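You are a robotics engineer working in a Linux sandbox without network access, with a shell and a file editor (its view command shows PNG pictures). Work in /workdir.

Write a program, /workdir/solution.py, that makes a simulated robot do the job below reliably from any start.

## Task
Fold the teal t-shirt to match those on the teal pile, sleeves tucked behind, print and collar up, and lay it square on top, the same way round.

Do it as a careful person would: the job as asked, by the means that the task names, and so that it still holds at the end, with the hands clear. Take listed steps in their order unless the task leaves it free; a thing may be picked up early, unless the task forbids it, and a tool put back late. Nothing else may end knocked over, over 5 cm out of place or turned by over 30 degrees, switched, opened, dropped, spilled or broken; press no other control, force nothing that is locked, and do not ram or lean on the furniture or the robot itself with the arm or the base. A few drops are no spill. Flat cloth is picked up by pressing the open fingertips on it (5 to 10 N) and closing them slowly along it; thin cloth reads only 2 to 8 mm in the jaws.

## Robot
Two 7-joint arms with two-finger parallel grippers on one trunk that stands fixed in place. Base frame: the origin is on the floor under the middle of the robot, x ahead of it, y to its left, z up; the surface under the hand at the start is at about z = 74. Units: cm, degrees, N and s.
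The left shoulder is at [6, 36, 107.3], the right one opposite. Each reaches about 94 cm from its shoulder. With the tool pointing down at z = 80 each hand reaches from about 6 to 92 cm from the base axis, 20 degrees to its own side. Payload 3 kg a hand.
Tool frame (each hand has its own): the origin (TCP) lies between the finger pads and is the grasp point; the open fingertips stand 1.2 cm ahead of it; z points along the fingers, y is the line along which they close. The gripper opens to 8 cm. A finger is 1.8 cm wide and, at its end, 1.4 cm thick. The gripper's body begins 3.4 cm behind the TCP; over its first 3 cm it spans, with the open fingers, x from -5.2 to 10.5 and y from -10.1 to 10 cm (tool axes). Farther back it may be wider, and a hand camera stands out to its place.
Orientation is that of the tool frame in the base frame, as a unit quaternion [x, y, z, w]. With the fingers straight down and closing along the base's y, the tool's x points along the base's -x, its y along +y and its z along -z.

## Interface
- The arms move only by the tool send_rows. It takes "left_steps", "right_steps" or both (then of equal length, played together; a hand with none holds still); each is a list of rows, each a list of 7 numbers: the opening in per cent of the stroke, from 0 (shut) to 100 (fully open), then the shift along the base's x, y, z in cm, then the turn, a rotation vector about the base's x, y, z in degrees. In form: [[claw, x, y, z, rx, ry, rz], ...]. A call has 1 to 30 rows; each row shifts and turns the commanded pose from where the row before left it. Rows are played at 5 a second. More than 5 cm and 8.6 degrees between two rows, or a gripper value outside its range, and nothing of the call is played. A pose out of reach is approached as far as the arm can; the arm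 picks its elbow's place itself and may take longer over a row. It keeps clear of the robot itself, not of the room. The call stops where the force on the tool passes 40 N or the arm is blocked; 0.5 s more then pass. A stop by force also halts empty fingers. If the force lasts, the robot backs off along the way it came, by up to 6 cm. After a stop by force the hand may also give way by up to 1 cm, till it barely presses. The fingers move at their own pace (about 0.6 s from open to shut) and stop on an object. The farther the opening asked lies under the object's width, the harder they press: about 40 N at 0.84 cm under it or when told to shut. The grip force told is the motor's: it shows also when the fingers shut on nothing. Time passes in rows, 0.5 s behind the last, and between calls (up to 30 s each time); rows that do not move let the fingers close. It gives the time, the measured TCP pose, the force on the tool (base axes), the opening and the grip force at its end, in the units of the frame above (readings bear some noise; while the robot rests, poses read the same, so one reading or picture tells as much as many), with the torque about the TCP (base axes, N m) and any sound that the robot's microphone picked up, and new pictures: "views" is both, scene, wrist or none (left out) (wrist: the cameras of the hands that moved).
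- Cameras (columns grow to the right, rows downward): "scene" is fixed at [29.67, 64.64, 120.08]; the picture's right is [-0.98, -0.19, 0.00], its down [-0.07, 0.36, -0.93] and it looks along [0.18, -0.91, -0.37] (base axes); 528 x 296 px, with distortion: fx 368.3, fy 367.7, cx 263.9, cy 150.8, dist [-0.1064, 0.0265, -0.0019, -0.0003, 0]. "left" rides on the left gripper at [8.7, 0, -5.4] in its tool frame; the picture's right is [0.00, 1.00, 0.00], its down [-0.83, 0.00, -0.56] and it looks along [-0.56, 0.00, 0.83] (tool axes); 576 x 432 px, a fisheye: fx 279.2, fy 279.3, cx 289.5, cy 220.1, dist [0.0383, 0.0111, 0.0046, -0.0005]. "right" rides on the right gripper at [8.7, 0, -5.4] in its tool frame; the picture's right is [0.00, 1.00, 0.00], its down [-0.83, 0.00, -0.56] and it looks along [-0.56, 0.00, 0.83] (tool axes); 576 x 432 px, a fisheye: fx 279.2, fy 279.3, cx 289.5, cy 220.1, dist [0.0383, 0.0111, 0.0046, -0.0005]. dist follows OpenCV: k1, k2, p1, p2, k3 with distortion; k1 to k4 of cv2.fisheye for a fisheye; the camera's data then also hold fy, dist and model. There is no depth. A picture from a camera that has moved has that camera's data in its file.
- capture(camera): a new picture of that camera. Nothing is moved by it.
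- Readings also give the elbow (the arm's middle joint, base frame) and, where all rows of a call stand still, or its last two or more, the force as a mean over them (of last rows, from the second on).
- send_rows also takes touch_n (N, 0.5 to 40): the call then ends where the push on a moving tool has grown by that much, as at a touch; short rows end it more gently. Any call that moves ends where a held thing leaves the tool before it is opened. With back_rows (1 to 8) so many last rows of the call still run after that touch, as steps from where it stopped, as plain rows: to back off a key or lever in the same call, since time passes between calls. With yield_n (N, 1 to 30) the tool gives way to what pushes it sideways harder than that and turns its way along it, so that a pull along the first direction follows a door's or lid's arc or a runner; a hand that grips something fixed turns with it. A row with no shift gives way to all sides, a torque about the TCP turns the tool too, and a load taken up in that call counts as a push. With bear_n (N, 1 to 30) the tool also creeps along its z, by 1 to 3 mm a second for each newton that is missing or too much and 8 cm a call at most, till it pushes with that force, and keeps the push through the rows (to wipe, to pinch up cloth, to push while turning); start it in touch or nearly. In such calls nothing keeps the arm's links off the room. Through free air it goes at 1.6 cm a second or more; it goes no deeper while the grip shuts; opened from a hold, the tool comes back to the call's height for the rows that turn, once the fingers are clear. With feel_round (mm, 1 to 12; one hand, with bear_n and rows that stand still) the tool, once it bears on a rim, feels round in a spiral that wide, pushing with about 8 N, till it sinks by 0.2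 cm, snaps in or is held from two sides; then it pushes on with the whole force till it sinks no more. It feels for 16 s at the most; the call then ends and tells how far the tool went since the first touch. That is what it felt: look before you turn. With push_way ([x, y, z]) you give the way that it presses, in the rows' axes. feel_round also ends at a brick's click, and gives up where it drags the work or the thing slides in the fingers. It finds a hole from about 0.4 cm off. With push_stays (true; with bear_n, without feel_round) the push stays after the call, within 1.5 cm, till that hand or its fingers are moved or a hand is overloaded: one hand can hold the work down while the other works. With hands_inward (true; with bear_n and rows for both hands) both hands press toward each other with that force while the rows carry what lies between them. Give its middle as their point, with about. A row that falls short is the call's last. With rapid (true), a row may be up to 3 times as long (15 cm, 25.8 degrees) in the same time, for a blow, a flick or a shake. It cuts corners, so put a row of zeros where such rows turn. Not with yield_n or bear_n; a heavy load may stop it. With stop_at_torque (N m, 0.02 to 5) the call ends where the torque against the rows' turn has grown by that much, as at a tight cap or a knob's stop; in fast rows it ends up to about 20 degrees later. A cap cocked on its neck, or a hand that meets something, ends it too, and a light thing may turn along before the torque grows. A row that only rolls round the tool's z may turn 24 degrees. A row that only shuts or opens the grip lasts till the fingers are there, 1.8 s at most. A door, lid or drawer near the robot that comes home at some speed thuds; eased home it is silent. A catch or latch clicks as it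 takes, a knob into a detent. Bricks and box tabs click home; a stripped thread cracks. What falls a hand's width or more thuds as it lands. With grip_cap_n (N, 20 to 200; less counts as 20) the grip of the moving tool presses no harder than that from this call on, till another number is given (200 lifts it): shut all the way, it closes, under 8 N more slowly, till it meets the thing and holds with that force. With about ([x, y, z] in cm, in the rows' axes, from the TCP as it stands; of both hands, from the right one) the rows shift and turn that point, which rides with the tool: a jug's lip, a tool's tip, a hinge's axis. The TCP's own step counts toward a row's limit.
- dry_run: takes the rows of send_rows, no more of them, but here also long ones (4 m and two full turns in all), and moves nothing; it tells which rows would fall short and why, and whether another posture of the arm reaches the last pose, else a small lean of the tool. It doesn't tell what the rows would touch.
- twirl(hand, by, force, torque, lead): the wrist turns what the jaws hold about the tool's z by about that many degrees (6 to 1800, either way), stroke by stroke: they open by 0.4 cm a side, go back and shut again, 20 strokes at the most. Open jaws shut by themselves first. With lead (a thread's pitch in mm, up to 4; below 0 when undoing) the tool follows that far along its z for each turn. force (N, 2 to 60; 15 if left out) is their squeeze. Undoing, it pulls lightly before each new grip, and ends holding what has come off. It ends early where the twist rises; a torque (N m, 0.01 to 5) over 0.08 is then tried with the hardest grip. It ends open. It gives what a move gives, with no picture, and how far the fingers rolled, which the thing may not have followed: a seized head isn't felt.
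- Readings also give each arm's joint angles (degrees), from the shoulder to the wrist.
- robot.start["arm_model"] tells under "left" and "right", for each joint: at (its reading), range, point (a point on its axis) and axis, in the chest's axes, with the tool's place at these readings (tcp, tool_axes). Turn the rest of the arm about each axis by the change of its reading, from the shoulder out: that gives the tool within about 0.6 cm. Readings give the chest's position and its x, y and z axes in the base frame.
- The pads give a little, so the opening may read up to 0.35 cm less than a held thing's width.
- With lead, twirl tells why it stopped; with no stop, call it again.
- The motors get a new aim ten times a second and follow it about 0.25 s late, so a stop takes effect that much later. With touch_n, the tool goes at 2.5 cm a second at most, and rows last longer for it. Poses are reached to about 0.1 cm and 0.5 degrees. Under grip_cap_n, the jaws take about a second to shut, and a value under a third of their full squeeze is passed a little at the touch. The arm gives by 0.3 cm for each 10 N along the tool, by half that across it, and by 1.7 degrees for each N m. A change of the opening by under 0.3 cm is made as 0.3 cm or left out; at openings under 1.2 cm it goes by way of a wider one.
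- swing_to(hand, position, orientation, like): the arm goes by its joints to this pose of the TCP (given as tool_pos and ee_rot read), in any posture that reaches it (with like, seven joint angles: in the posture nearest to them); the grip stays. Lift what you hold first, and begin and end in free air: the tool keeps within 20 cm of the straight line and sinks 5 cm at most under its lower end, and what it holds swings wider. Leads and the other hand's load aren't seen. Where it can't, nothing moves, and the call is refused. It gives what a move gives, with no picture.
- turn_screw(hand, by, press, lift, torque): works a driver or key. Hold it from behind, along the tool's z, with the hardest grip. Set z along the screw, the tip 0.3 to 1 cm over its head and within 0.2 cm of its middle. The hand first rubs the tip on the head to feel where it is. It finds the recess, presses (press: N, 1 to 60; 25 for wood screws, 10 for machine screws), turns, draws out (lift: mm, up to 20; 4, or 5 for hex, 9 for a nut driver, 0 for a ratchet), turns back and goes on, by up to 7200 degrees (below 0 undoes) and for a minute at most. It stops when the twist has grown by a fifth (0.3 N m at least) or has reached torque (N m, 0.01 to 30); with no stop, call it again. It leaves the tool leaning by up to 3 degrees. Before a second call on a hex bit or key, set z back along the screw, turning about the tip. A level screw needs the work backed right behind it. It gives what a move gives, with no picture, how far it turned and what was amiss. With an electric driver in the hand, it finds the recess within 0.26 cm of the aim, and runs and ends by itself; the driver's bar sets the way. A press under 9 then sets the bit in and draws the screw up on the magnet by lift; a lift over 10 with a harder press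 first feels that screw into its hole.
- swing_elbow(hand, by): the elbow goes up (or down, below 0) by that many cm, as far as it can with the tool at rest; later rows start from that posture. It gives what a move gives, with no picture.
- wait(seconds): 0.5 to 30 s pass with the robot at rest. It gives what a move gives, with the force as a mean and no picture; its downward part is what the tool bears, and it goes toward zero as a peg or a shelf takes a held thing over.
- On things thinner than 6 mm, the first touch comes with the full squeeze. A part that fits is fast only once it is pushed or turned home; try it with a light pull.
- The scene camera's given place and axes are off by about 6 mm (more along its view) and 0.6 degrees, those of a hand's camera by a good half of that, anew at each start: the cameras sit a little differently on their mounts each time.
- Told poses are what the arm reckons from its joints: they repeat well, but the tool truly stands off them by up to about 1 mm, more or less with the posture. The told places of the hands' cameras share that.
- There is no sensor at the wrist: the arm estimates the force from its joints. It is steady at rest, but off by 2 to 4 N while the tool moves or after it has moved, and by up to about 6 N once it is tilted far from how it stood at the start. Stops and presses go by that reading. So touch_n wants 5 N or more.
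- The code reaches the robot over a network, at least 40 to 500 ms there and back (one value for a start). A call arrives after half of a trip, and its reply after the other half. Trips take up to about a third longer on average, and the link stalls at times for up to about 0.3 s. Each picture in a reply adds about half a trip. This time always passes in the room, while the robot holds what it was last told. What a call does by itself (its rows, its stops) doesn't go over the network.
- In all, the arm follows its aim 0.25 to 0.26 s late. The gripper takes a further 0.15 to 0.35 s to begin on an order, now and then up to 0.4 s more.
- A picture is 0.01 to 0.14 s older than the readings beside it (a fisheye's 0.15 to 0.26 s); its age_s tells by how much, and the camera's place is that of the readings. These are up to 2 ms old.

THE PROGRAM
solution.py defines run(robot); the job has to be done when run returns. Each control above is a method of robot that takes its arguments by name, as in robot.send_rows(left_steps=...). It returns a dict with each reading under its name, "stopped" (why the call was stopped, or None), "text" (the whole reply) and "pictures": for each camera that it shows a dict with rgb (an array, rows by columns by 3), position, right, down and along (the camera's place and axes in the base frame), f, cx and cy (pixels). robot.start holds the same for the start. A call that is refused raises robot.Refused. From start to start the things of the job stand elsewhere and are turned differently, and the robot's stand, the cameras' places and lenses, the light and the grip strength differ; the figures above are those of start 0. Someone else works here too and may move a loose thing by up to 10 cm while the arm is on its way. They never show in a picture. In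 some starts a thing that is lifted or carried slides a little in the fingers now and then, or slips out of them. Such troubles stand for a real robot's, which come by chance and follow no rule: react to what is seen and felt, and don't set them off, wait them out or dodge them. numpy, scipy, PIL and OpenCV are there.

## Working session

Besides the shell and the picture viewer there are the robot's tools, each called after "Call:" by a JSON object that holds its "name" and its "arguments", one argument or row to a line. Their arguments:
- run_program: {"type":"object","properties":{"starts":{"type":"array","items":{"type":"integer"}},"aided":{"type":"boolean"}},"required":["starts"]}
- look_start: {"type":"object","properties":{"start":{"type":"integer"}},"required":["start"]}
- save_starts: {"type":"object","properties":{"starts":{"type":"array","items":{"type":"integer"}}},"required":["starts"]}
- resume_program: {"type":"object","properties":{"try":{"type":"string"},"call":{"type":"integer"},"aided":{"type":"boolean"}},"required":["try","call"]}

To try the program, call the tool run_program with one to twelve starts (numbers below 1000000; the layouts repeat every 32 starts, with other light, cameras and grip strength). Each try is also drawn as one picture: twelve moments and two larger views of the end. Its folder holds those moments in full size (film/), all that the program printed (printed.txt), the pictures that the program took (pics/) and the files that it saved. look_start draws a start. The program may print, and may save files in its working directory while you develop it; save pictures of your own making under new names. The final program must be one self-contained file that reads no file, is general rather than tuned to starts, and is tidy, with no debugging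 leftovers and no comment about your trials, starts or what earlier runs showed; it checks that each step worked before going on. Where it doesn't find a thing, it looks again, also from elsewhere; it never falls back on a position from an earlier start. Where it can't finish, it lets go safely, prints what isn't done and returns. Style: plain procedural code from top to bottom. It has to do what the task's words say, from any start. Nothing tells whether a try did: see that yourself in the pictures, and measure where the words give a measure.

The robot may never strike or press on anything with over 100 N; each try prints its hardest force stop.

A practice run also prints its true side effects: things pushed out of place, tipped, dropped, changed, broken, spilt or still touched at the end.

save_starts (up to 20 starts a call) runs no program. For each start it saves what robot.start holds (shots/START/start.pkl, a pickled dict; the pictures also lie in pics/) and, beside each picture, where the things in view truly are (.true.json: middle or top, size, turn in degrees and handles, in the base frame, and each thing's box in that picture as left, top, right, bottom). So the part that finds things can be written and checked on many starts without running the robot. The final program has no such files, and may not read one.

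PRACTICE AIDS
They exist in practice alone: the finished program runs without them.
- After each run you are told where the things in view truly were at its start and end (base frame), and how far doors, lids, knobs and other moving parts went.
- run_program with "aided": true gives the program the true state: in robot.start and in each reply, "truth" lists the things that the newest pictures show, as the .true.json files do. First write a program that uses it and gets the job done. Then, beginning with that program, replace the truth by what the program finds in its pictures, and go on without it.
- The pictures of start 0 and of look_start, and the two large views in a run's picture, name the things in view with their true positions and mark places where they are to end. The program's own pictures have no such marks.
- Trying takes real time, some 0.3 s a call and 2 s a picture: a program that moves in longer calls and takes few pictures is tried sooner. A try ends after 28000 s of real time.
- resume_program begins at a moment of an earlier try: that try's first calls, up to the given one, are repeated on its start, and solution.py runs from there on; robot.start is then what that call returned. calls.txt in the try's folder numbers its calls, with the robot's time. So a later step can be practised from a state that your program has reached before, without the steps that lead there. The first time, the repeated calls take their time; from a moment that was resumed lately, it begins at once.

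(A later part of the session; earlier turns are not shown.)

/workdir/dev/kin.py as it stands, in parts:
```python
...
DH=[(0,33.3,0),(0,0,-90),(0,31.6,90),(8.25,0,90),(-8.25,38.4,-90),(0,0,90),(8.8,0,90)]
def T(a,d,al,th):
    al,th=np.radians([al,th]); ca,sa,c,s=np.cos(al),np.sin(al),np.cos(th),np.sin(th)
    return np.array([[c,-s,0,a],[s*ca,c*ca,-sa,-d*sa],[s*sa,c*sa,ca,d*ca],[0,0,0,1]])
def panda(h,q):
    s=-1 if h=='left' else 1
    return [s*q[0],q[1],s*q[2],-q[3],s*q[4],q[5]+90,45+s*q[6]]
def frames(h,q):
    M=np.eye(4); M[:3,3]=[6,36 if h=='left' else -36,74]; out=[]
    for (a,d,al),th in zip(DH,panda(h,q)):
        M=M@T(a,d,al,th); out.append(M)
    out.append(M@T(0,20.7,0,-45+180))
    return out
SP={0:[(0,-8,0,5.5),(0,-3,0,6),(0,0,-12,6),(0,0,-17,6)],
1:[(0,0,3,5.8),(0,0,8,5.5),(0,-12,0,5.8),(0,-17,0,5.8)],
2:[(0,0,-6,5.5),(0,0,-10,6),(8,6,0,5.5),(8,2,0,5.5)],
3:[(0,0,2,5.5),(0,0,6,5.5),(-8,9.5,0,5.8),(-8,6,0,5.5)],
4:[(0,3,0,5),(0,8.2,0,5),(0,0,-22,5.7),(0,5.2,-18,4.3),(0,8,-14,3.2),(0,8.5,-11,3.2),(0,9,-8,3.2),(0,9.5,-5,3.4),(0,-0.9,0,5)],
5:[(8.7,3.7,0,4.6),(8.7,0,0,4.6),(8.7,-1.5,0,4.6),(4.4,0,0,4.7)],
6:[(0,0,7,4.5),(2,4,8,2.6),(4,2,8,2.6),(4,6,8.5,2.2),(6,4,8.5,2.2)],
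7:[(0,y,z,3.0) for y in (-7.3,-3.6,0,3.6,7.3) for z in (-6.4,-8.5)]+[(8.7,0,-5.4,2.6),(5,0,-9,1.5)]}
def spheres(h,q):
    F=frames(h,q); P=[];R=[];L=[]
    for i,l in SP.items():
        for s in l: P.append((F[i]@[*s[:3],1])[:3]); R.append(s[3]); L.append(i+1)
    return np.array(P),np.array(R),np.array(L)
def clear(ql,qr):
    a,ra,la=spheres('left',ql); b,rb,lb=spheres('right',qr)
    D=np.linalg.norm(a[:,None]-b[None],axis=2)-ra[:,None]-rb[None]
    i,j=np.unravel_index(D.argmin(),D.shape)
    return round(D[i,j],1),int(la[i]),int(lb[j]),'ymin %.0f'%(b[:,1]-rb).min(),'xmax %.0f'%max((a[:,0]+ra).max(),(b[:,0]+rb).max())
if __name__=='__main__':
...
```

```bash
cd /workdir/dev; python3 - <<'EOF'
s=open('kin.py').read()
a=s.index('def panda'); b=s.index('SP=')
s=s[:a]+'''def frames(h,q):
    M=np.eye(4); M[:3,3]=[6,-36,74]; out=[]
    for (a,d,al),th in zip(DH,[q[0],q[1],q[2],-q[3],q[4],180-q[5],45+q[6]]):
        M=M@T(a,d,al,th); out.append(M)
    out.append(M@T(0,20.7,0,-45+180))
    if h=='left':
        out=[np.diag([1,-1,1,1.])@m for m in out]; out[7]=out[7]@np.diag([1,-1,1,1.])
    return out
LIM=np.array([[-164.0, 164.0], [-99.0, 99.0], [-164.0, 164.0], [6.0, 174.0], [-164.0, 164.0], [-33.0, 179.0], [-209.0, 119.0]])
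def ik(h,p,R,q0=None,q3=None):
    q=np.array([15,10,5,130,0,40,15.] if q0 is None else q0,float)
    def err(q):
        F=frames(h,q)[7]
        return np.r_[p-F[:3,3],20*(R*Rot.from_matrix(F[:3,:3]).inv()).as_rotvec()]
    for it in range(80):
        e=err(q)
        if np.linalg.norm(e)<0.02: break
        J=np.array([(e-err(q+0.1*d))/0.1 for d in np.eye(7)]).T
        dq=J.T@np.linalg.solve(J@J.T+1e-4*np.eye(6),e)
        N=np.eye(7)-np.linalg.pinv(J)@J
        dq+=N@(np.eye(7)[2]*(5-q[2])*0.2)*(it<20)
        q=np.clip(q+dq*min(1,15/abs(dq).max()),LIM[:,0],LIM[:,1])
    return q,np.linalg.norm(err(q))
'''+s[b:]
s=s.replace("return round(D[i,j],1),","return float(round(D[i,j],1)),")
open('kin.py','w').write(s)
EOF
python3 kin.py; python3 - <<'EOF'
import sys,json; sys.path.insert(0,'/workdir/dev')
from kin import *
for l in open('/workdir/runs/006_start12/log.jsonl'):
    d=json.loads(l)
    if 'left_joint angles' in d and d['n']<21: print(d['n'],d['tag'],clear(d['left_joint angles'],d['right_joint angles']))
EOF
```

```text
[26.2 10.8 76.1] [ 0.684  0.727 -0.048  0.05 ] [ 21.4  25.5 134.1] [17.6 15.9 96.2] [-0.26 -0.96  0.13]
[27.1 -4.6 75.8] [ 0.726 -0.684 -0.051 -0.044] [ 18.2 -21.1 133.6] [18.8 -9.4 96.1] [-0.22  0.97  0.13]
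[ 51.   20.  104.8] [-0.001  1.    -0.    -0.001] [  8.2  34.6 139.9] [ 42.8  22.8 125.5] [-0.32 -0.95  0.  ]
(-0.3, 5, 5, 'ymin -47', 'xmax 37')
(-1.3, 8, 8, 'ymin -62', 'xmax 55')
0  (29.8, 5, 5, 'ymin -49', 'xmax 70')
1 start (23.4, 5, 5, 'ymin -49', 'xmax 59')
2 side1 (10.1, 5, 6, 'ymin -47', 'xmax 61')
3 side1 (10.0, 5, 6, 'ymin -47', 'xmax 61')
4 side1 (7.6, 5, 5, 'ymin -48', 'xmax 62')
5 side1 (7.1, 5, 6, 'ymin -48', 'xmax 62')
6 side1 (10.0, 5, 6, 'ymin -49', 'xmax 57')
7 look1 (23.2, 5, 5, 'ymin -49', 'xmax 59')
8 side2 (9.3, 6, 5, 'ymin -49', 'xmax 63')
9 side2 (9.5, 6, 5, 'ymin -49', 'xmax 63')
10 side2 (6.6, 6, 5, 'ymin -48', 'xmax 62')
11 side2 (5.8, 6, 5, 'ymin -48', 'xmax 62')
12 side2 (10.6, 6, 5, 'ymin -49', 'xmax 59')
13 look2 (23.6, 8, 8, 'ymin -49', 'xmax 59')
14 half (0.1, 5, 5, 'ymin -47', 'xmax 36')
15 half (-0.3, 5, 5, 'ymin -47', 'xmax 37')
16 half (2.7, 5, 5, 'ymin -47', 'xmax 56')
17 half (1.3, 5, 5, 'ymin -48', 'xmax 74')
18 half (1.2, 5, 5, 'ymin -48', 'xmax 76')
19 half (29.5, 5, 5, 'ymin -48', 'xmax 62')
20 look3 (23.2, 5, 5, 'ymin -49', 'xmax 59')
```

```bash
cd /workdir; ls; ls dev; cat dev/core.py; cat dev/dbg.py; cat dev/ids.py
```

```text
dev
pics
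runs
shots
solution.py
start0
core.py
crop.py
dbg.py
e1.py
e2.py
e3.py
e4.py
e5.py
ids.py
kin.py
lg.py
lib.py
mont.py
orth.py
t_col.py
vis.py
import numpy as np
import cv2
from scipy.spatial.transform import Rotation as Rot

TABLE = 74.0
TIP = 1.2
HANDS = ('left', 'right')
DOWN = Rot.from_quat([0, 1, 0, 0])
CELL = 0.15
X0, Y0, NX, NY = 12.0, -75.0, 600, 900
state = {}
claw = {'left': 100.0, 'right': 100.0}


class Trouble(Exception):
    pass


def note(reply):
    state.update({k: v for k, v in reply.items() if k != 'pictures'})
    return reply


def pos(h):
    return np.array(state[h + '_tool_pos'], float)


def rot(h):
    return Rot.from_quat(state[h + '_ee_rot'])


def pose(yaw=0.0, pitch=0.0, roll=0.0):
    return Rot.from_euler('ZYX', [yaw, pitch, roll], degrees=True) * DOWN


def play(robot, paths, views=None, **options):
    n = len(next(iter(paths.values())))
    last = {h: (pos(h), rot(h)) for h in paths}
    for i in range(0, n, 30):
        args = dict(options)
        for h, path in paths.items():
            rows = []
            for p, q, c in path[i:i + 30]:
                turn = (q * last[h][1].inv()).as_rotvec(degrees=True)
                rows.append([float(v) for v in (c, *(p - last[h][0]), *turn)])
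                last[h], claw[h] = (p, q), c
            args[h + '_steps'] = rows
        if views and i + 30 >= n:
            args['views'] = views
        reply = note(robot.send_rows(**args))
        if reply['stopped']:
            raise Trouble(reply['stopped'])
    return reply


def route(robot, plans, step=4.0, turn=8.0, **options):
    """plans: hand -> list of (position, rotation, claw), of equal length for both hands"""
    last = {h: (pos(h), rot(h), claw[h]) for h in plans}
    paths = {h: [] for h in plans}
    for i in range(len(next(iter(plans.values())))):
        goal = {h: tuple(a if b is None else b for a, b in zip(last[h], plans[h][i])) for h in plans}
        shift = {h: np.asarray(goal[h][0], float) - last[h][0] for h in plans}
        spin = {h: (goal[h][1] * last[h][1].inv()).as_rotvec(degrees=True) for h in plans}
        n = int(np.ceil(max(max(np.linalg.norm(shift[h]) / step, np.linalg.norm(spin[h]) / turn, 1) for h in plans)))
        for h in plans:
            paths[h] += [(last[h][0] + shift[h] * k / n, Rot.from_rotvec(spin[h] * k / n, degrees=True) * last[h][1], goal[h][2]) for k in range(1, n + 1)]
            last[h] = paths[h][-1]
    reply = play(robot, paths, **options)
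    for h in plans:
        if np.linalg.norm(pos(h) - last[h][0]) > 1.0:
            print('short', h, pos(h), last[h][0].round(1), reply['text'][-300:])
            raise Trouble('fell short')
    return reply


def project(pic, points):
    d = np.asarray(points, float) - pic['position']
    x, y, z = d @ pic['right'], d @ pic['down'], d @ pic['along']
    r = np.hypot(x, y) + 1e-9
    t = np.arctan2(r, z)
    k = pic['dist']
    s = t * (1 + k[0] * t ** 2 + k[1] * t ** 4 + k[2] * t ** 6 + k[3] * t ** 8) / r
    return pic['cx'] + pic['f'] * x * s, pic['cy'] + pic['fy'] * y * s


def top_view(pic, z):
    x, y = np.meshgrid(X0 + CELL * np.arange(NX), Y0 + CELL * np.arange(NY))
    col, row = project(pic, np.stack([x, y, np.full_like(x, z)], -1))
    smooth = cv2.GaussianBlur(pic['rgb'].astype(np.float32), (0, 0), 0.7)
    return cv2.remap(smooth, col.astype(np.float32), row.astype(np.float32), cv2.INTER_LINEAR)


def tealness(img):
    cool = (img[..., 1] + img[..., 2]) / 2
    return (cool - img[..., 0]) / (cool + img[..., 0] + 8)


def blobs(pic, z):
    img = top_view(pic, z)
    t = tealness(img)
    green = (img[..., 1] - img[..., 2]) / (img[..., 1] + img[..., 2] + 8)
    teal, wood = np.median(t[t > 0.18]), np.median(t[t < -0.08])
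    mask = ((t > wood + 0.58 * (teal - wood)) & (green < np.median(green[t > 0.18]) + 0.1)).astype(np.uint8)
    mask = cv2.morphologyEx(mask, cv2.MORPH_OPEN, np.ones((3, 3), np.uint8))
    found = cv2.findContours(mask, cv2.RETR_EXTERNAL, cv2.CHAIN_APPROX_NONE)[0]
    found = sorted((c for c in found if cv2.contourArea(c) * CELL ** 2 > 120), key=cv2.contourArea, reverse=True)
    return [c[:, 0] * CELL + [X0, Y0] for c in found]


def area(outline):
    return cv2.contourArea(outline.astype(np.float32))


def axes(angle):
    a = np.radians(angle)
    return np.array([[np.cos(a), np.sin(a)], [-np.sin(a), np.cos(a)]])


def at(frame, u, v, z):
    return np.append(frame['origin'] + np.array([u, v]) @ axes(frame['angle']), z)


def box_frame(outline, guess):
    angle = cv2.minAreaRect(outline.astype(np.float32))[2]
    angle = guess + (angle - guess + 45) % 90 - 45
    for _ in range(3):
        p = outline @ axes(angle).T
        lo, hi = p.min(0), p.max(0)
        mid = (lo + hi) / 2
        band = (p[:, 0] > lo[0] + 2.5) & (p[:, 0] < hi[0] - 4.5)
        fits = [np.polyfit(*p[band & (s * (p[:, 1] - mid[1]) > 0)].T, 1) for s in (1, -1)]
        angle += np.degrees(np.arctan((fits[0][0] + fits[1][0]) / 2))
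    p = outline @ axes(angle).T
    left, right = (np.polyval(f, mid[0]) for f in fits)
    centre = (left + right) / 2
    near = np.median(p[(p[:, 0] < mid[0]) & (abs(p[:, 1] - centre) < 0.35 * (left - right)), 0])
    return dict(origin=np.array([near, centre]) @ axes(angle), angle=angle, width=left - right, length=p[:, 0].max() - near, taper=(fits[0][0] - fits[1][0]) * (hi[0] - lo[0]), points=p - [near, centre])


def shirt_frame(outline):
    hull = cv2.approxPolyDP(cv2.convexHull(outline.astype(np.float32)), 0.7, True)[:, 0]
    edges = np.roll(hull, -1, 0) - hull
    size = np.linalg.norm(edges, axis=1)
    off_axis = abs(((hull + edges / 2 - outline.mean(0)) * edges).sum(1)) / size
    i = np.argmax(size - 3 * off_axis)
    normal = np.array([-edges[i, 1], edges[i, 0]])
    normal *= np.sign(normal @ (outline.mean(0) - hull[i]))
    angle = np.degrees(np.arctan2(normal[1], normal[0]))
    p = outline @ axes(angle).T
    frame = box_frame(outline[p[:, 0] < p[:, 0].min() + 0.58 * np.ptp(p[:, 0])], angle)
    p = (outline - frame['origin']) @ axes(frame['angle']).T
    frame.update(points=p, length=p[:, 0].max(), tips={s: p[np.argmax(s * p[:, 1])] for s in (1, -1)})
    return frame


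import json, time
class Logged:
    def __init__(self, robot):
        self._r = robot; self.start = robot.start; self.Refused = robot.Refused
        self.n = 0; self.t0 = time.time(); self.f = open('log.jsonl', 'w')
        self.put('start', {}, robot.start)
    def put(self, name, kw, r):
        d = {k: v for k, v in r.items() if k not in ('pictures', 'arm_model')}
        d.update(n=self.n, call=name, tag=TAG[0], wall=round(time.time() - self.t0), kw={k: v for k, v in kw.items() if 'steps' not in k})
        self.f.write(json.dumps(d, default=lambda o: np.asarray(o).tolist()) + '\n'); self.f.flush()
    def __getattr__(self, name):
        def call(**kw):
            r = getattr(self._r, name)(**kw); self.n += 1; self.put(name, kw, r)
            for c, p in r.get('pictures', {}).items():
                fn = 'p%03d_%s_%s' % (self.n, TAG[0], c)
                cv2.imwrite(fn + '.png', p['rgb'][:, :, ::-1])
                json.dump({k: v for k, v in p.items() if k != 'rgb'}, open(fn + '.json', 'w'), default=lambda o: np.asarray(o).tolist())
            return r
        return call
TAG = ['']
def tag(t):
    TAG[0] = t
IDS = {0: [50.99, 19.96], 1: [47.14, 21.16], 2: [51.46, 24.91], 3: [62.33, 23.11], 4: [45.14, 26.39], 5: [49.67, 20.78], 6: [59.9, 33.7], 7: [60.82, 22.28], 8: [58.38, 19.93], 9: [47.16, 25.26], 10: [60.87, 23.94], 11: [53.62, 24.35], 12: [49.44, 24.58], 13: [48.59, 20.89], 14: [63.77, 22.3], 15: [46.84, 27.31]}
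def start_id(robot):
    p = robot.start['left_tool_pos']
    return min(IDS, key=lambda s: abs(IDS[s][0]-p[0])+abs(IDS[s][1]-p[1]))
```

```bash
cd /workdir/dev; cat e4.py; echo ------; cat e5.py; echo ------; cat kin.py; echo -----; cat vis.py mont.py orth.py crop.py lg.py
```

```text
HOME = {'left': (np.array([50., 14, 121]), pose(0, 10), 100), 'right': (np.array([48., -30, 116]), pose(0, 10), 100)}

def fr(f):
    return ' '.join('%s=%s' % (k, np.round(v, 1)) for k, v in f.items() if k not in ('points', 'tips'))

def home(robot):
    return route(robot, {h: [HOME[h]] for h in HANDS}, views='wrist')

def pinch(robot, slide, force=6, n=8, views='wrist'):
    paths = {}
    for h, d in slide.items():
        p, q, c = pos(h), rot(h), claw[h]
        paths[h] = [(p, q, c)] * 4 + [(p + d * k / n, q, c * (1 - k / n)) for k in range(1, n + 1)] + [(p + d, q, 0)] * 2
    r = play(robot, paths, bear_n=force, views=views)
    print(TAG[0], 'grip', [(h, state[h + '_grip_width'], state[h + '_tool_pos'][2]) for h in slide])
    return r

def side(robot, F, sg, V, width):
    far, near = ('left', 'right') if sg > 0 else ('right', 'left')
    q = pose(F['angle'])
    w = V['w']; cl = w / 8 * 100
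    tip = F['tips'][sg]
    edge = {near: (V['un'], F['width'] / 2 + V['outn']), far: (tip[0] + V['du'], abs(tip[1]) + V['outf'])}
    vin = {h: e[1] - w for h, e in edge.items()}
    out = at(F, 0, sg, 0) - at(F, 0, 0, 0)
    route(robot, {h: [(at(F, edge[h][0], sg * (vin[h] + w / 2), 88), q, cl), (at(F, edge[h][0], sg * (vin[h] + w / 2), 78), q, cl), (at(F, edge[h][0], sg * (vin[h] + w / 2), 76), q, cl)] for h in edge})
    pinch(robot, {h: -out * (w / 2 - 0.15) for h in edge})
    vf = {near: width / 2 + V['fn'], far: width / 2 + V['ff']}
    paths = {}
    for h in edge:
        d = vin[h] - vf[h]
        paths[h] = []
        for f in np.linspace(0, 1, 21)[1:]:
            th = np.pi * f
            qq = pose(F['angle'], 0, sg * V['roll'] * f * (h == far))
            tip = at(F, edge[h][0], sg * (vf[h] + d * np.cos(th)), 74.3 + V['k'] * d * np.sin(th) + (V['zf'] if h == far else V['zn']) * f)
            paths[h].append((tip - qq.apply([0, 0, TIP]), qq, 0))
    play(robot, paths, views='wrist')
    p = {h: pos(h) for h in edge}
    route(robot, {h: [(p[h], None, 30), (p[h], None, 30), (p[h] - out * V['sweep'], None, 30), (p[h] - out * (V['sweep'] + 1) + [0, 0, 3], None, 30)] for h in edge}, step=1)
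    route(robot, {near: [(p[near] + [0, 0, 12], q, 100), (p[near] + [4, 0, 16] - out * 6, q, 100)], far: [(p[far] + [0, 0, 12], q, 100), (p[far] + [-4, 0, 22] + out * 22, q, 100)]})

def half(robot, F, V):
    w = V['hw']; cl = w / 8 * 100
    fwd = at(F, 1, 0, 0) - at(F, 0, 0, 0)
    hw = F['width'] / 2 - F['taper'] / 4
    sg = {'left': 1, 'right': -1}
    q = {h: pose(F['angle'] - 90 * sg[h], -8) for h in HANDS}
    v = {h: sg[h] * (hw - V['hin']) for h in HANDS}
    uin = w - V['hout']
    def tcp(h, p): return p - q[h].apply([0, 0, TIP])
    route(robot, {h: [(at(F, uin + 8, sg[h] * 20, 98), q[h], cl), (at(F, uin - w / 2, v[h], 84), q[h], cl), (tcp(h, at(F, uin - w / 2, v[h], 77)), q[h], cl), (tcp(h, at(F, uin - w / 2, v[h], 75.4)), q[h], cl)] for h in HANDS})
    pinch(robot, {h: fwd * (w / 2 - 0.2) for h in HANDS})
    uend = F['length'] - V['hback'] - uin
    uf = (uend + uin) / 2; d = uf - uin
    paths = {h: [] for h in HANDS}
    for f in np.linspace(0, 1, 29)[1:]:
        th = np.pi * f
        for h in HANDS:
            paths[h].append((tcp(h, at(F, uf - d * np.cos(th), v[h], 74.5 + V['hk'] * d * np.sin(th) + V['hz'] * f)), q[h], 0))
    play(robot, {h: p[:14] for h, p in paths.items()}, views='both')
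    play(robot, {h: p[14:] for h, p in paths.items()}, views='both')
    p = {h: pos(h) for h in HANDS}
    route(robot, {h: [(p[h], None, 35), (p[h], None, 35), (p[h] + fwd * 1.5, None, 35), (p[h] + fwd * 2 + [0, 0, 4], None, 35)] for h in HANDS}, step=1)
    route(robot, {h: [(p[h] + [0, 0, 12], None, 100), (p[h] + [-12, sg[h] * 16, 28], None, 100)] for h in HANDS})

def carry(robot, F, P, V):
    h = 'right'
    w = V['cw']; cl = w / 8 * 100
    fwd = at(F, 1, 0, 0) - at(F, 0, 0, 0)
    yaw0 = F['angle'] + 90
    q = pose(yaw0)
    uin = w - V['cout']
    route(robot, {'left': [(np.array([45., 36, 112]), pose(0, 0, -35), 100)] * 3, h: [(at(F, uin - w / 2, 0, 92), q, cl), (at(F, uin - w / 2, 0, 80), q, cl), (at(F, uin - w / 2, 0, 77.5), q, cl)]})
    play(robot, {h: [(pos(h), rot(h), cl)] * 4}, bear_n=V['cf'], views='wrist')
    pinch(robot, {h: fwd * (w / 2 - 0.4) * V['cslide']}, force=V['cf'])
    p0 = pos(h)
    L = F['length']
    up = [(p0 + fwd * 0.7 * L * (1 - np.cos(t)) + [0, 0, (L + 1) * np.sin(t)], q, 0) for t in np.linspace(0, np.pi / 2, 16)[1:]]
    play(robot, {h: up[:7]}, views='both')
    play(robot, {h: up[7:]}, views='both')
    robot.capture(camera='left')
    print('hang', state['right_grip_width'])
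    top = 78.2
    yaw1 = P['angle'] - 90
    a = at(P, P['length'] + 6, 0, top + L + 2)
    b = pos(h)
    mid = (a + b) / 2; mid[2] = a[2]
    route(robot, {h: [(b * [1, 1, 0] + [0, 0, a[2]], q, 0), (mid, pose((yaw0 + yaw1) / 2), 0), (a, pose(yaw1), 0)]}, step=2.5, turn=7, views='both')
    route(robot, {'left': [(np.array([50., 2, 104]), pose(-90, 10), 100)]}, views='both')
    q = pose(yaw1)
    route(robot, {h: [(at(P, P['length'] + 5, 0, top + L - 3), q, 0), (at(P, P['length'] - 8, 0, top + L * 0.62), q, 0)]}, step=1.5, views='both')
    robot.capture(camera='left')
    route(robot, {h: [(at(P, 5, 0, top + 6), q, 0), (at(P, V['cend'], 0, top + 2.5), q, 0)]}, step=1.5, views='both')
    robot.capture(camera='left')
    p = pos(h); back = at(P, -1, 0, 0) - at(P, 0, 0, 0)
    route(robot, {h: [(p, None, 25), (p, None, 50), (p + back * 2, None, 50), (p + back * 4 + [0, 0, 4], None, 50), (p + back * 4 + [0, 0, 8], None, 50)]}, step=1, views='both')
    robot.capture(camera='left')
    route(robot, {'left': [HOME['left']] * 2, h: [(at(P, 5, 0, 100), q, 100), (at(P, 14, 0, 108), pose(P['angle'], 20), 100)]}, views='both')

def run(robot):
    s = start_id(robot)
    robot = Logged(robot)
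    note(robot.start)
    V = dict(w=3.0, outn=0.0, outf=-0.5, du=-0.5, un=2.5, fn=0.0, ff=0.7, k=0.85, zn=1.2, zf=1.2, roll=0, sweep=1.5,
             hw=3.0, hin=2.2, hout=0.0, hback=3.0, hk=0.75, hz=2.2, cw=5.0, cout=1.0, cf=7, cslide=1.0, cend=2.0)
    if s == 9: V.update(roll=25, zf=1.6, hw=2.4, cw=4.0, cout=1.0)
    if s == 12: V.update(outf=0.5, outn=0.8, hout=0.8, cw=6.0, cout=2.5)
    if s == 14: V.update(w=2.4, du=-1.5, outf=-0.8, sweep=4, cw=6.0, cout=0.5, cslide=0)
    if s == 6: V.update(w=2.4, sweep=4, hw=4.0, hout=1.0, cw=8.0, cout=3.5, cslide=0)
    try:
        tag('start'); r = home(robot)
        F = shirt_frame(blobs(r['pictures']['left'], 74.3)[0]); print(fr(F))
        tag('side1'); side(robot, F, 1, V, 18.5)
        tag('look1'); r = home(robot)
        tag('side2'); side(robot, F, -1, V, 18.5)
        tag('look2'); r = home(robot)
        o = blobs(r['pictures']['left'], 74.7)[0]
        F = box_frame(o, F['angle']); print(fr(F))
        tag('half'); half(robot, F, V)
        tag('look3'); r = home(robot)
        b = blobs(r['pictures']['left'], 75.2)
        F = box_frame(min(b, key=lambda o: np.linalg.norm(o.mean(0) - at(F, 33, 0, 0)[:2])), F['angle']); print(fr(F))
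        P = box_frame(min(blobs(r['pictures']['right'], 77), key=lambda o: o[:, 1].mean()), 0); print('pile', fr(P))
        tag('carry'); carry(robot, F, P, V)
    except Trouble as e:
        print('TROUBLE', TAG[0], e)
------
def run(robot):
    robot = Logged(robot)
    note(robot.start)
    tag('a')
    robot.capture(camera='scene')
    print(note(robot.wait(seconds=1))['text'])
    claw['right'] = 40
    route(robot, {'right': [(pos('right') + [0, 0, 10], None, 100), (np.array([45., -25, 100]), pose(45), 100), (np.array([58., -8, 100]), pose(150, -35), 100)]}, views='both')
    print(note(robot.wait(seconds=1))['text'])
    route(robot, {'right': [(np.array([62., -8, 104]), pose(150, -55), 100)]}, views='both')
------
import numpy as np
from scipy.spatial.transform import Rotation as Rot
DH=[(0,33.3,0),(0,0,-90),(0,31.6,90),(8.25,0,90),(-8.25,38.4,-90),(0,0,90),(8.8,0,90)]
def T(a,d,al,th):
    al,th=np.radians([al,th]); ca,sa,c,s=np.cos(al),np.sin(al),np.cos(th),np.sin(th)
    return np.array([[c,-s,0,a],[s*ca,c*ca,-sa,-d*sa],[s*sa,c*sa,ca,d*ca],[0,0,0,1]])
def frames(h,q):
    M=np.eye(4); M[:3,3]=[6,-36,74]; out=[]
    for (a,d,al),th in zip(DH,[q[0],q[1],q[2],-q[3],q[4],180-q[5],45+q[6]]):
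        M=M@T(a,d,al,th); out.append(M)
    out.append(M@T(0,20.7,0,-45+180))
    if h=='left':
        out=[np.diag([1,-1,1,1.])@m for m in out]; out[7]=out[7]@np.diag([1,-1,1,1.])
    return out
LIM=np.array([[-164.0, 164.0], [-99.0, 99.0], [-164.0, 164.0], [6.0, 174.0], [-164.0, 164.0], [-33.0, 179.0], [-209.0, 119.0]])
def ik(h,p,R,q0=None,q3=None):
    q=np.array([15,10,5,130,0,40,15.] if q0 is None else q0,float)
    def err(q):
        F=frames(h,q)[7]
        return np.r_[p-F[:3,3],20*(R*Rot.from_matrix(F[:3,:3]).inv()).as_rotvec()]
    for it in range(80):
        e=err(q)
        if np.linalg.norm(e)<0.02: break
        J=np.array([(e-err(q+0.1*d))/0.1 for d in np.eye(7)]).T
        dq=J.T@np.linalg.solve(J@J.T+1e-4*np.eye(6),e)
        N=np.eye(7)-np.linalg.pinv(J)@J
        dq+=N@(np.eye(7)[2]*(5-q[2])*0.2)*(it<20)
        q=np.clip(q+dq*min(1,15/abs(dq).max()),LIM[:,0],LIM[:,1])
    return q,np.linalg.norm(err(q))
SP={0:[(0,-8,0,5.5),(0,-3,0,6),(0,0,-12,6),(0,0,-17,6)],
1:[(0,0,3,5.8),(0,0,8,5.5),(0,-12,0,5.8),(0,-17,0,5.8)],
2:[(0,0,-6,5.5),(0,0,-10,6),(8,6,0,5.5),(8,2,0,5.5)],
3:[(0,0,2,5.5),(0,0,6,5.5),(-8,9.5,0,5.8),(-8,6,0,5.5)],
4:[(0,3,0,5),(0,8.2,0,5),(0,0,-22,5.7),(0,5.2,-18,4.3),(0,8,-14,3.2),(0,8.5,-11,3.2),(0,9,-8,3.2),(0,9.5,-5,3.4),(0,-0.9,0,5)],
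5:[(8.7,3.7,0,4.6),(8.7,0,0,4.6),(8.7,-1.5,0,4.6),(4.4,0,0,4.7)],
6:[(0,0,7,4.5),(2,4,8,2.6),(4,2,8,2.6),(4,6,8.5,2.2),(6,4,8.5,2.2)],
7:[(0,y,z,3.0) for y in (-7.3,-3.6,0,3.6,7.3) for z in (-6.4,-8.5)]+[(8.7,0,-5.4,2.6),(5,0,-9,1.5)]}
def spheres(h,q):
    F=frames(h,q); P=[];R=[];L=[]
    for i,l in SP.items():
        for s in l: P.append((F[i]@[*s[:3],1])[:3]); R.append(s[3]); L.append(i+1)
    return np.array(P),np.array(R),np.array(L)
def clear(ql,qr):
    a,ra,la=spheres('left',ql); b,rb,lb=spheres('right',qr)
    D=np.linalg.norm(a[:,None]-b[None],axis=2)-ra[:,None]-rb[None]
    i,j=np.unravel_index(D.argmin(),D.shape)
    return float(round(D[i,j],1)),int(la[i]),int(lb[j]),'ymin %.0f'%(b[:,1]-rb).min(),'xmax %.0f'%max((a[:,0]+ra).max(),(b[:,0]+rb).max())
if __name__=='__main__':
    for h,q in (('left',[19.1,22.0,36.7,166.2,38.4,-13.7,-71.6]),('right',[42.0,22.2,20.8,155.7,47.9,-4.4,-80.5]),('left',[13.9,-10.3,5.5,133.8,1.3,56.6,18.7])):
        F=frames(h,q); print(F[7][:3,3].round(1),Rot.from_matrix(F[7][:3,:3]).as_quat().round(3),F[3][:3,3].round(1),F[4][:3,3].round(1),F[4][:3,1].round(2))
    print(clear([19.1,22.0,36.7,166.2,38.4,-13.7,-71.6],[42.0,22.2,20.8,155.7,47.9,-4.4,-80.5]))
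    print(clear([39.3,16.5,5.2,110.6,-3.4,63.3,46.0],[-79.0,36.7,101.4,147.6,-33.7,48.8,50.6]))
-----
import json,cv2,numpy as np
def load(f):
    f=f[:-4] if f.endswith('.png') else f
    p=json.load(open(f+'.json')); p={k:(np.array(v) if isinstance(v,list) else v) for k,v in p.items()}
    p['rgb']=cv2.imread(f+'.png')[:,:,::-1].copy(); return p
def project(p,P):
    d=np.asarray(P,float)-p['position']
    x,y,z=d@p['right'],d@p['down'],d@p['along']
    k=p['dist']
    if p['model']=='fisheye':
        r=np.hypot(x,y)+1e-9; t=np.arctan2(r,z); t2=t*t
        s=t*(1+t2*(k[0]+t2*(k[1]+t2*(k[2]+t2*k[3]))))/r
        a,b=x*s,y*s
    else:
        x,y=x/z,y/z; r2=x*x+y*y; s=1+k[0]*r2+k[1]*r2*r2
        a=x*s+2*k[2]*x*y+k[3]*(r2+2*x*x); b=y*s+k[2]*(r2+2*y*y)+2*k[3]*x*y
    return p['cx']+p['f']*a,p['cy']+p['fy']*b
def ortho(p,z,c,ang,hu,hv,res=0.1,grid=True):
    """image up = +u, image left=+v"""
    u=np.arange(hu,-hu,-res); v=np.arange(hv,-hv,-res)
    V,U=np.meshgrid(v,u); a=np.radians(ang)
    P=np.stack([c[0]+U*np.cos(a)-V*np.sin(a),c[1]+U*np.sin(a)+V*np.cos(a),np.full_like(U,z)],-1)
    mx,my=project(p,P)
    im=cv2.remap(p['rgb'],mx.astype('f4'),my.astype('f4'),cv2.INTER_CUBIC)[:,:,::-1]
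    im=(255*(im/255.)**0.7).astype(np.uint8).copy()
    if grid:
        for a in range(-40,41,5):
            for b in range(-40,41,5):
                cv2.circle(im,(int((hv-b)/res),int((hu-a)/res)),1,(0,255,255) if (a%10 or b%10) else (0,0,255),-1)
        cv2.drawMarker(im,(int(hv/res),int(hu/res)),(0,0,255),cv2.MARKER_CROSS,10)
    return im
import sys,cv2,numpy as np,glob,os
def mont(files,out,cols=3,w=576):
    ims=[]
    for f in files:
        im=cv2.imread(f) if isinstance(f,str) else f
        h=int(w*0.75)
        s=min(w/im.shape[1],h/im.shape[0])
        im=cv2.resize(im,None,fx=s,fy=s,interpolation=cv2.INTER_AREA if s<1 else cv2.INTER_CUBIC)
        c=np.zeros((h,w,3),np.uint8); c[:im.shape[0],:im.shape[1]]=im[:h,:w]
        if isinstance(f,str):
            c=(255*(c/255.)**0.75).astype(np.uint8)
            cv2.putText(c,os.path.basename(f)[:-4],(5,18),0,0.6,(0,255,255),1)
        ims.append(c)
    while len(ims)%cols: ims.append(np.zeros_like(ims[0]))
    cv2.imwrite(out,np.vstack([np.hstack(ims[i:i+cols]) for i in range(0,len(ims),cols)]))
if __name__=='__main__':
    mont(sys.argv[3:],'/workdir/pics/m.png',int(sys.argv[1]),int(sys.argv[2]))
import sys,glob,os
from vis import *
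def sheet(files,c,hu,hv,res,cols,z=74.6,ang=0,out='/workdir/pics/m.png'):
    ims=[]
    for f in files:
        A=ortho(load(f),z,c,ang,hu,hv,res)
        g=A.astype('f4'); A=np.clip((g-40)*1.7,0,255).astype('u1')
        cv2.putText(A,f.split('/')[-2]+' '+os.path.basename(f)[:-4],(3,14),0,0.45,(255,255,255),1); ims.append(A)
    while len(ims)%cols: ims.append(np.zeros_like(ims[0]))
    cv2.imwrite(out,np.vstack([np.hstack(ims[i:i+cols]) for i in range(0,len(ims),cols)]))
if __name__=='__main__':
    a=[float(x) for x in sys.argv[1].split(',')]
    sheet(sys.argv[2:],a[:2],a[2],a[3],a[4],int(a[5]),a[6] if len(a)>6 else 74.6)
import sys,cv2,numpy as np,os
ims=[]
for f in sys.argv[2:]:
    im=cv2.imread(f)[190:400,160:420].astype('f4'); im=np.clip((im/np.percentile(im,97))**0.7*230,0,255).astype('u1')
    im=cv2.resize(im,None,fx=1.5,fy=1.5,interpolation=cv2.INTER_CUBIC)
    cv2.putText(im,f.split('/')[0][4:]+' '+os.path.basename(f)[:-4],(3,14),0,0.5,(0,255,255),1); ims.append(im)
cols=int(sys.argv[1])
while len(ims)%cols: ims.append(np.zeros_like(ims[0]))
cv2.imwrite('/workdir/pics/m.png',np.vstack([np.hstack(ims[i:i+cols]) for i in range(0,len(ims),cols)]))
import sys,json
for l in open(sys.argv[1]+'/log.jsonl'):
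    d=json.loads(l)
    print(d['n'],d['tag'],d['call'][:5],d.get('time_s'),'w%d'%d['wall'],*[f"| {d.get(h+'_tool_pos')} {d.get(h+'_grip_width')} E{[round(x) for x in d.get(h+'_elbow',[])]} q{[round(x) for x in d.get(h+'_joint angles',[])]}" for h in ('left','right') if h+'_tool_pos' in d], d.get('stopped') or '', *[x for x in d.get('text','').split('\n') if 'short' in x or 'leant' in x])
```

View /workdir/start0/pics/000_scene.png

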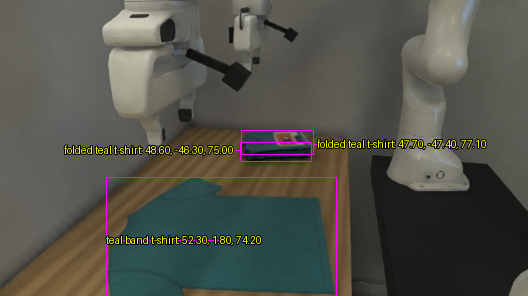

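View /workdir/start0/pics/000_left.png

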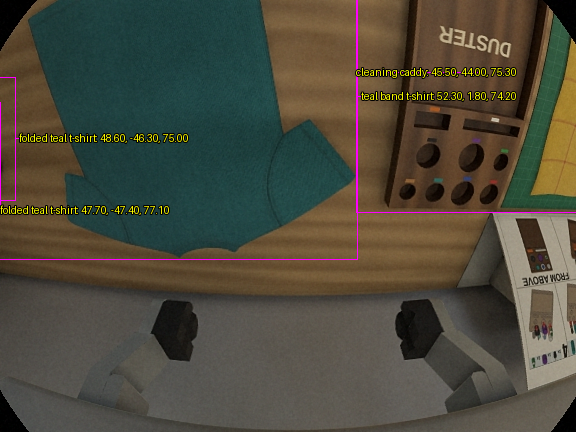

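View /workdir/start0/pics/000_right.png

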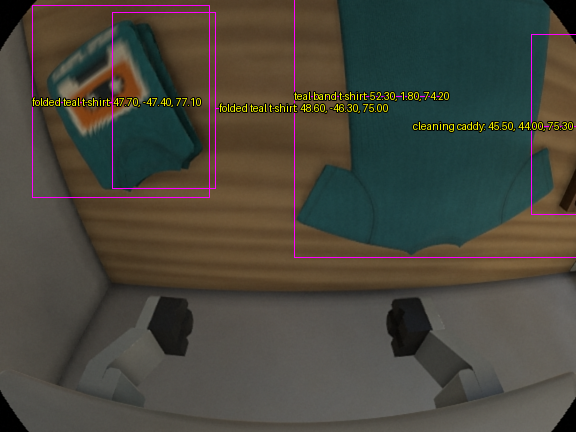

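```bash
cd /workdir; ls -t runs | head -30; ls shots; cat shots/0/pics/*scene*.true.json | head -80
```

```text
007_start12
006_start14
006_start12
006_start9
006_start6
006_start0
005_start13
004_start0
004_start14
004_start13
003_start0
002_start1
0
1
10
11
12
13
14
15
2
3
4
5
6
7
8
9
{"time_s": 0.0, "things": [{"name": "teal band t-shirt", "centre": [52.3, 1.8, 74.2], "corners": [[27.0, 14.9, 74.2], [31.8, -18.1, 74.2], [67.4, -21.5, 74.3], [60.0, 28.5, 74.3]], "top_z": 74.8, "own_corners": [[31.8, -18.1, 74.2], [27.0, 14.9, 74.2], [60.0, 28.5, 74.3], [67.4, -21.5, 74.3]], "lies_open": 1.0, "neck": [72.4, 4.8, 74.2], "box": [106, 177, 336, 309]}, {"name": "folded teal t-shirt", "centre": [47.7, -47.4, 77.1], "size": [18.9, 22.9, 2.1], "yaw": -72.0, "tilt": 0, "foot_top_z": [76.1, 78.2], "box": [241, 130, 313, 154]}, {"name": "cleaning caddy", "centre": [45.5, 44.0, 75.3], "size": [20.0, 34.7, 2.6], "yaw": -90.0, "tilt": 0, "foot_top_z": [74.0, 76.6]}, {"name": "folded teal t-shirt", "centre": [48.6, -46.3, 75.0], "size": [18.9, 22.9, 2.1], "yaw": -74.0, "tilt": 0, "foot_top_z": [73.8, 76.2], "box": [240, 142, 311, 161]}]}
```

```bash
cd /workdir/runs; for r in 006_start0 006_start6 006_start9 006_start12 006_start14 007_start12; do echo $r; ls $r | grep look3; python3 - <<E
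import json
print([(d['n'],d['tag']) for d in map(json.loads,open('$r/log.jsonl')) if d['tag'] in('look2','look3')])
E
done; head -30 006_start12/calls.txt | cut -c1-150; cd ../dev; python3 orth.py 52,5,30,22,0.13,5 ../runs/006_start*/p*look2_left.png ../runs/006_start*/p*look3_left.png
```

```text
006_start0
[]
006_start6
[(13, 'look2')]
006_start9
[(13, 'look2')]
006_start12
p020_look3_left.json
p020_look3_left.png
p020_look3_right.json
p020_look3_right.png
[(13, 'look2'), (20, 'look3')]
006_start14
p020_look3_left.json
p020_look3_left.png
p020_look3_right.json
p020_look3_right.png
[(13, 'look2'), (20, 'look3')]
007_start12
[]
1 2.1 s send_rows
2 7.5 s send_rows
3 11.1 s send_rows
4 16.2 s send_rows
5 19.8 s send_rows
6 22.6 s send_rows
7 25.7 s send_rows
8 30.1 s send_rows
9 33.8 s send_rows
10 39.0 s send_rows
11 42.3 s send_rows
12 45.4 s send_rows
13 48.1 s send_rows
14 53.9 s send_rows
15 57.5 s send_rows
16 61.4 s send_rows
17 65.5 s send_rows
18 69.1 s send_rows
19 72.7 s send_rows
20 76.2 s send_rows
21 80.7 s send_rows
22 82.4 s send_rows
23 86.2 s send_rows
24 89.4 s send_rows
25 92.1 s send_rows
26 92.7 s capture
27 99.4 s send_rows
28 103.9 s send_rows
29 107.8 s send_rows
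30 108.4 s capture
```

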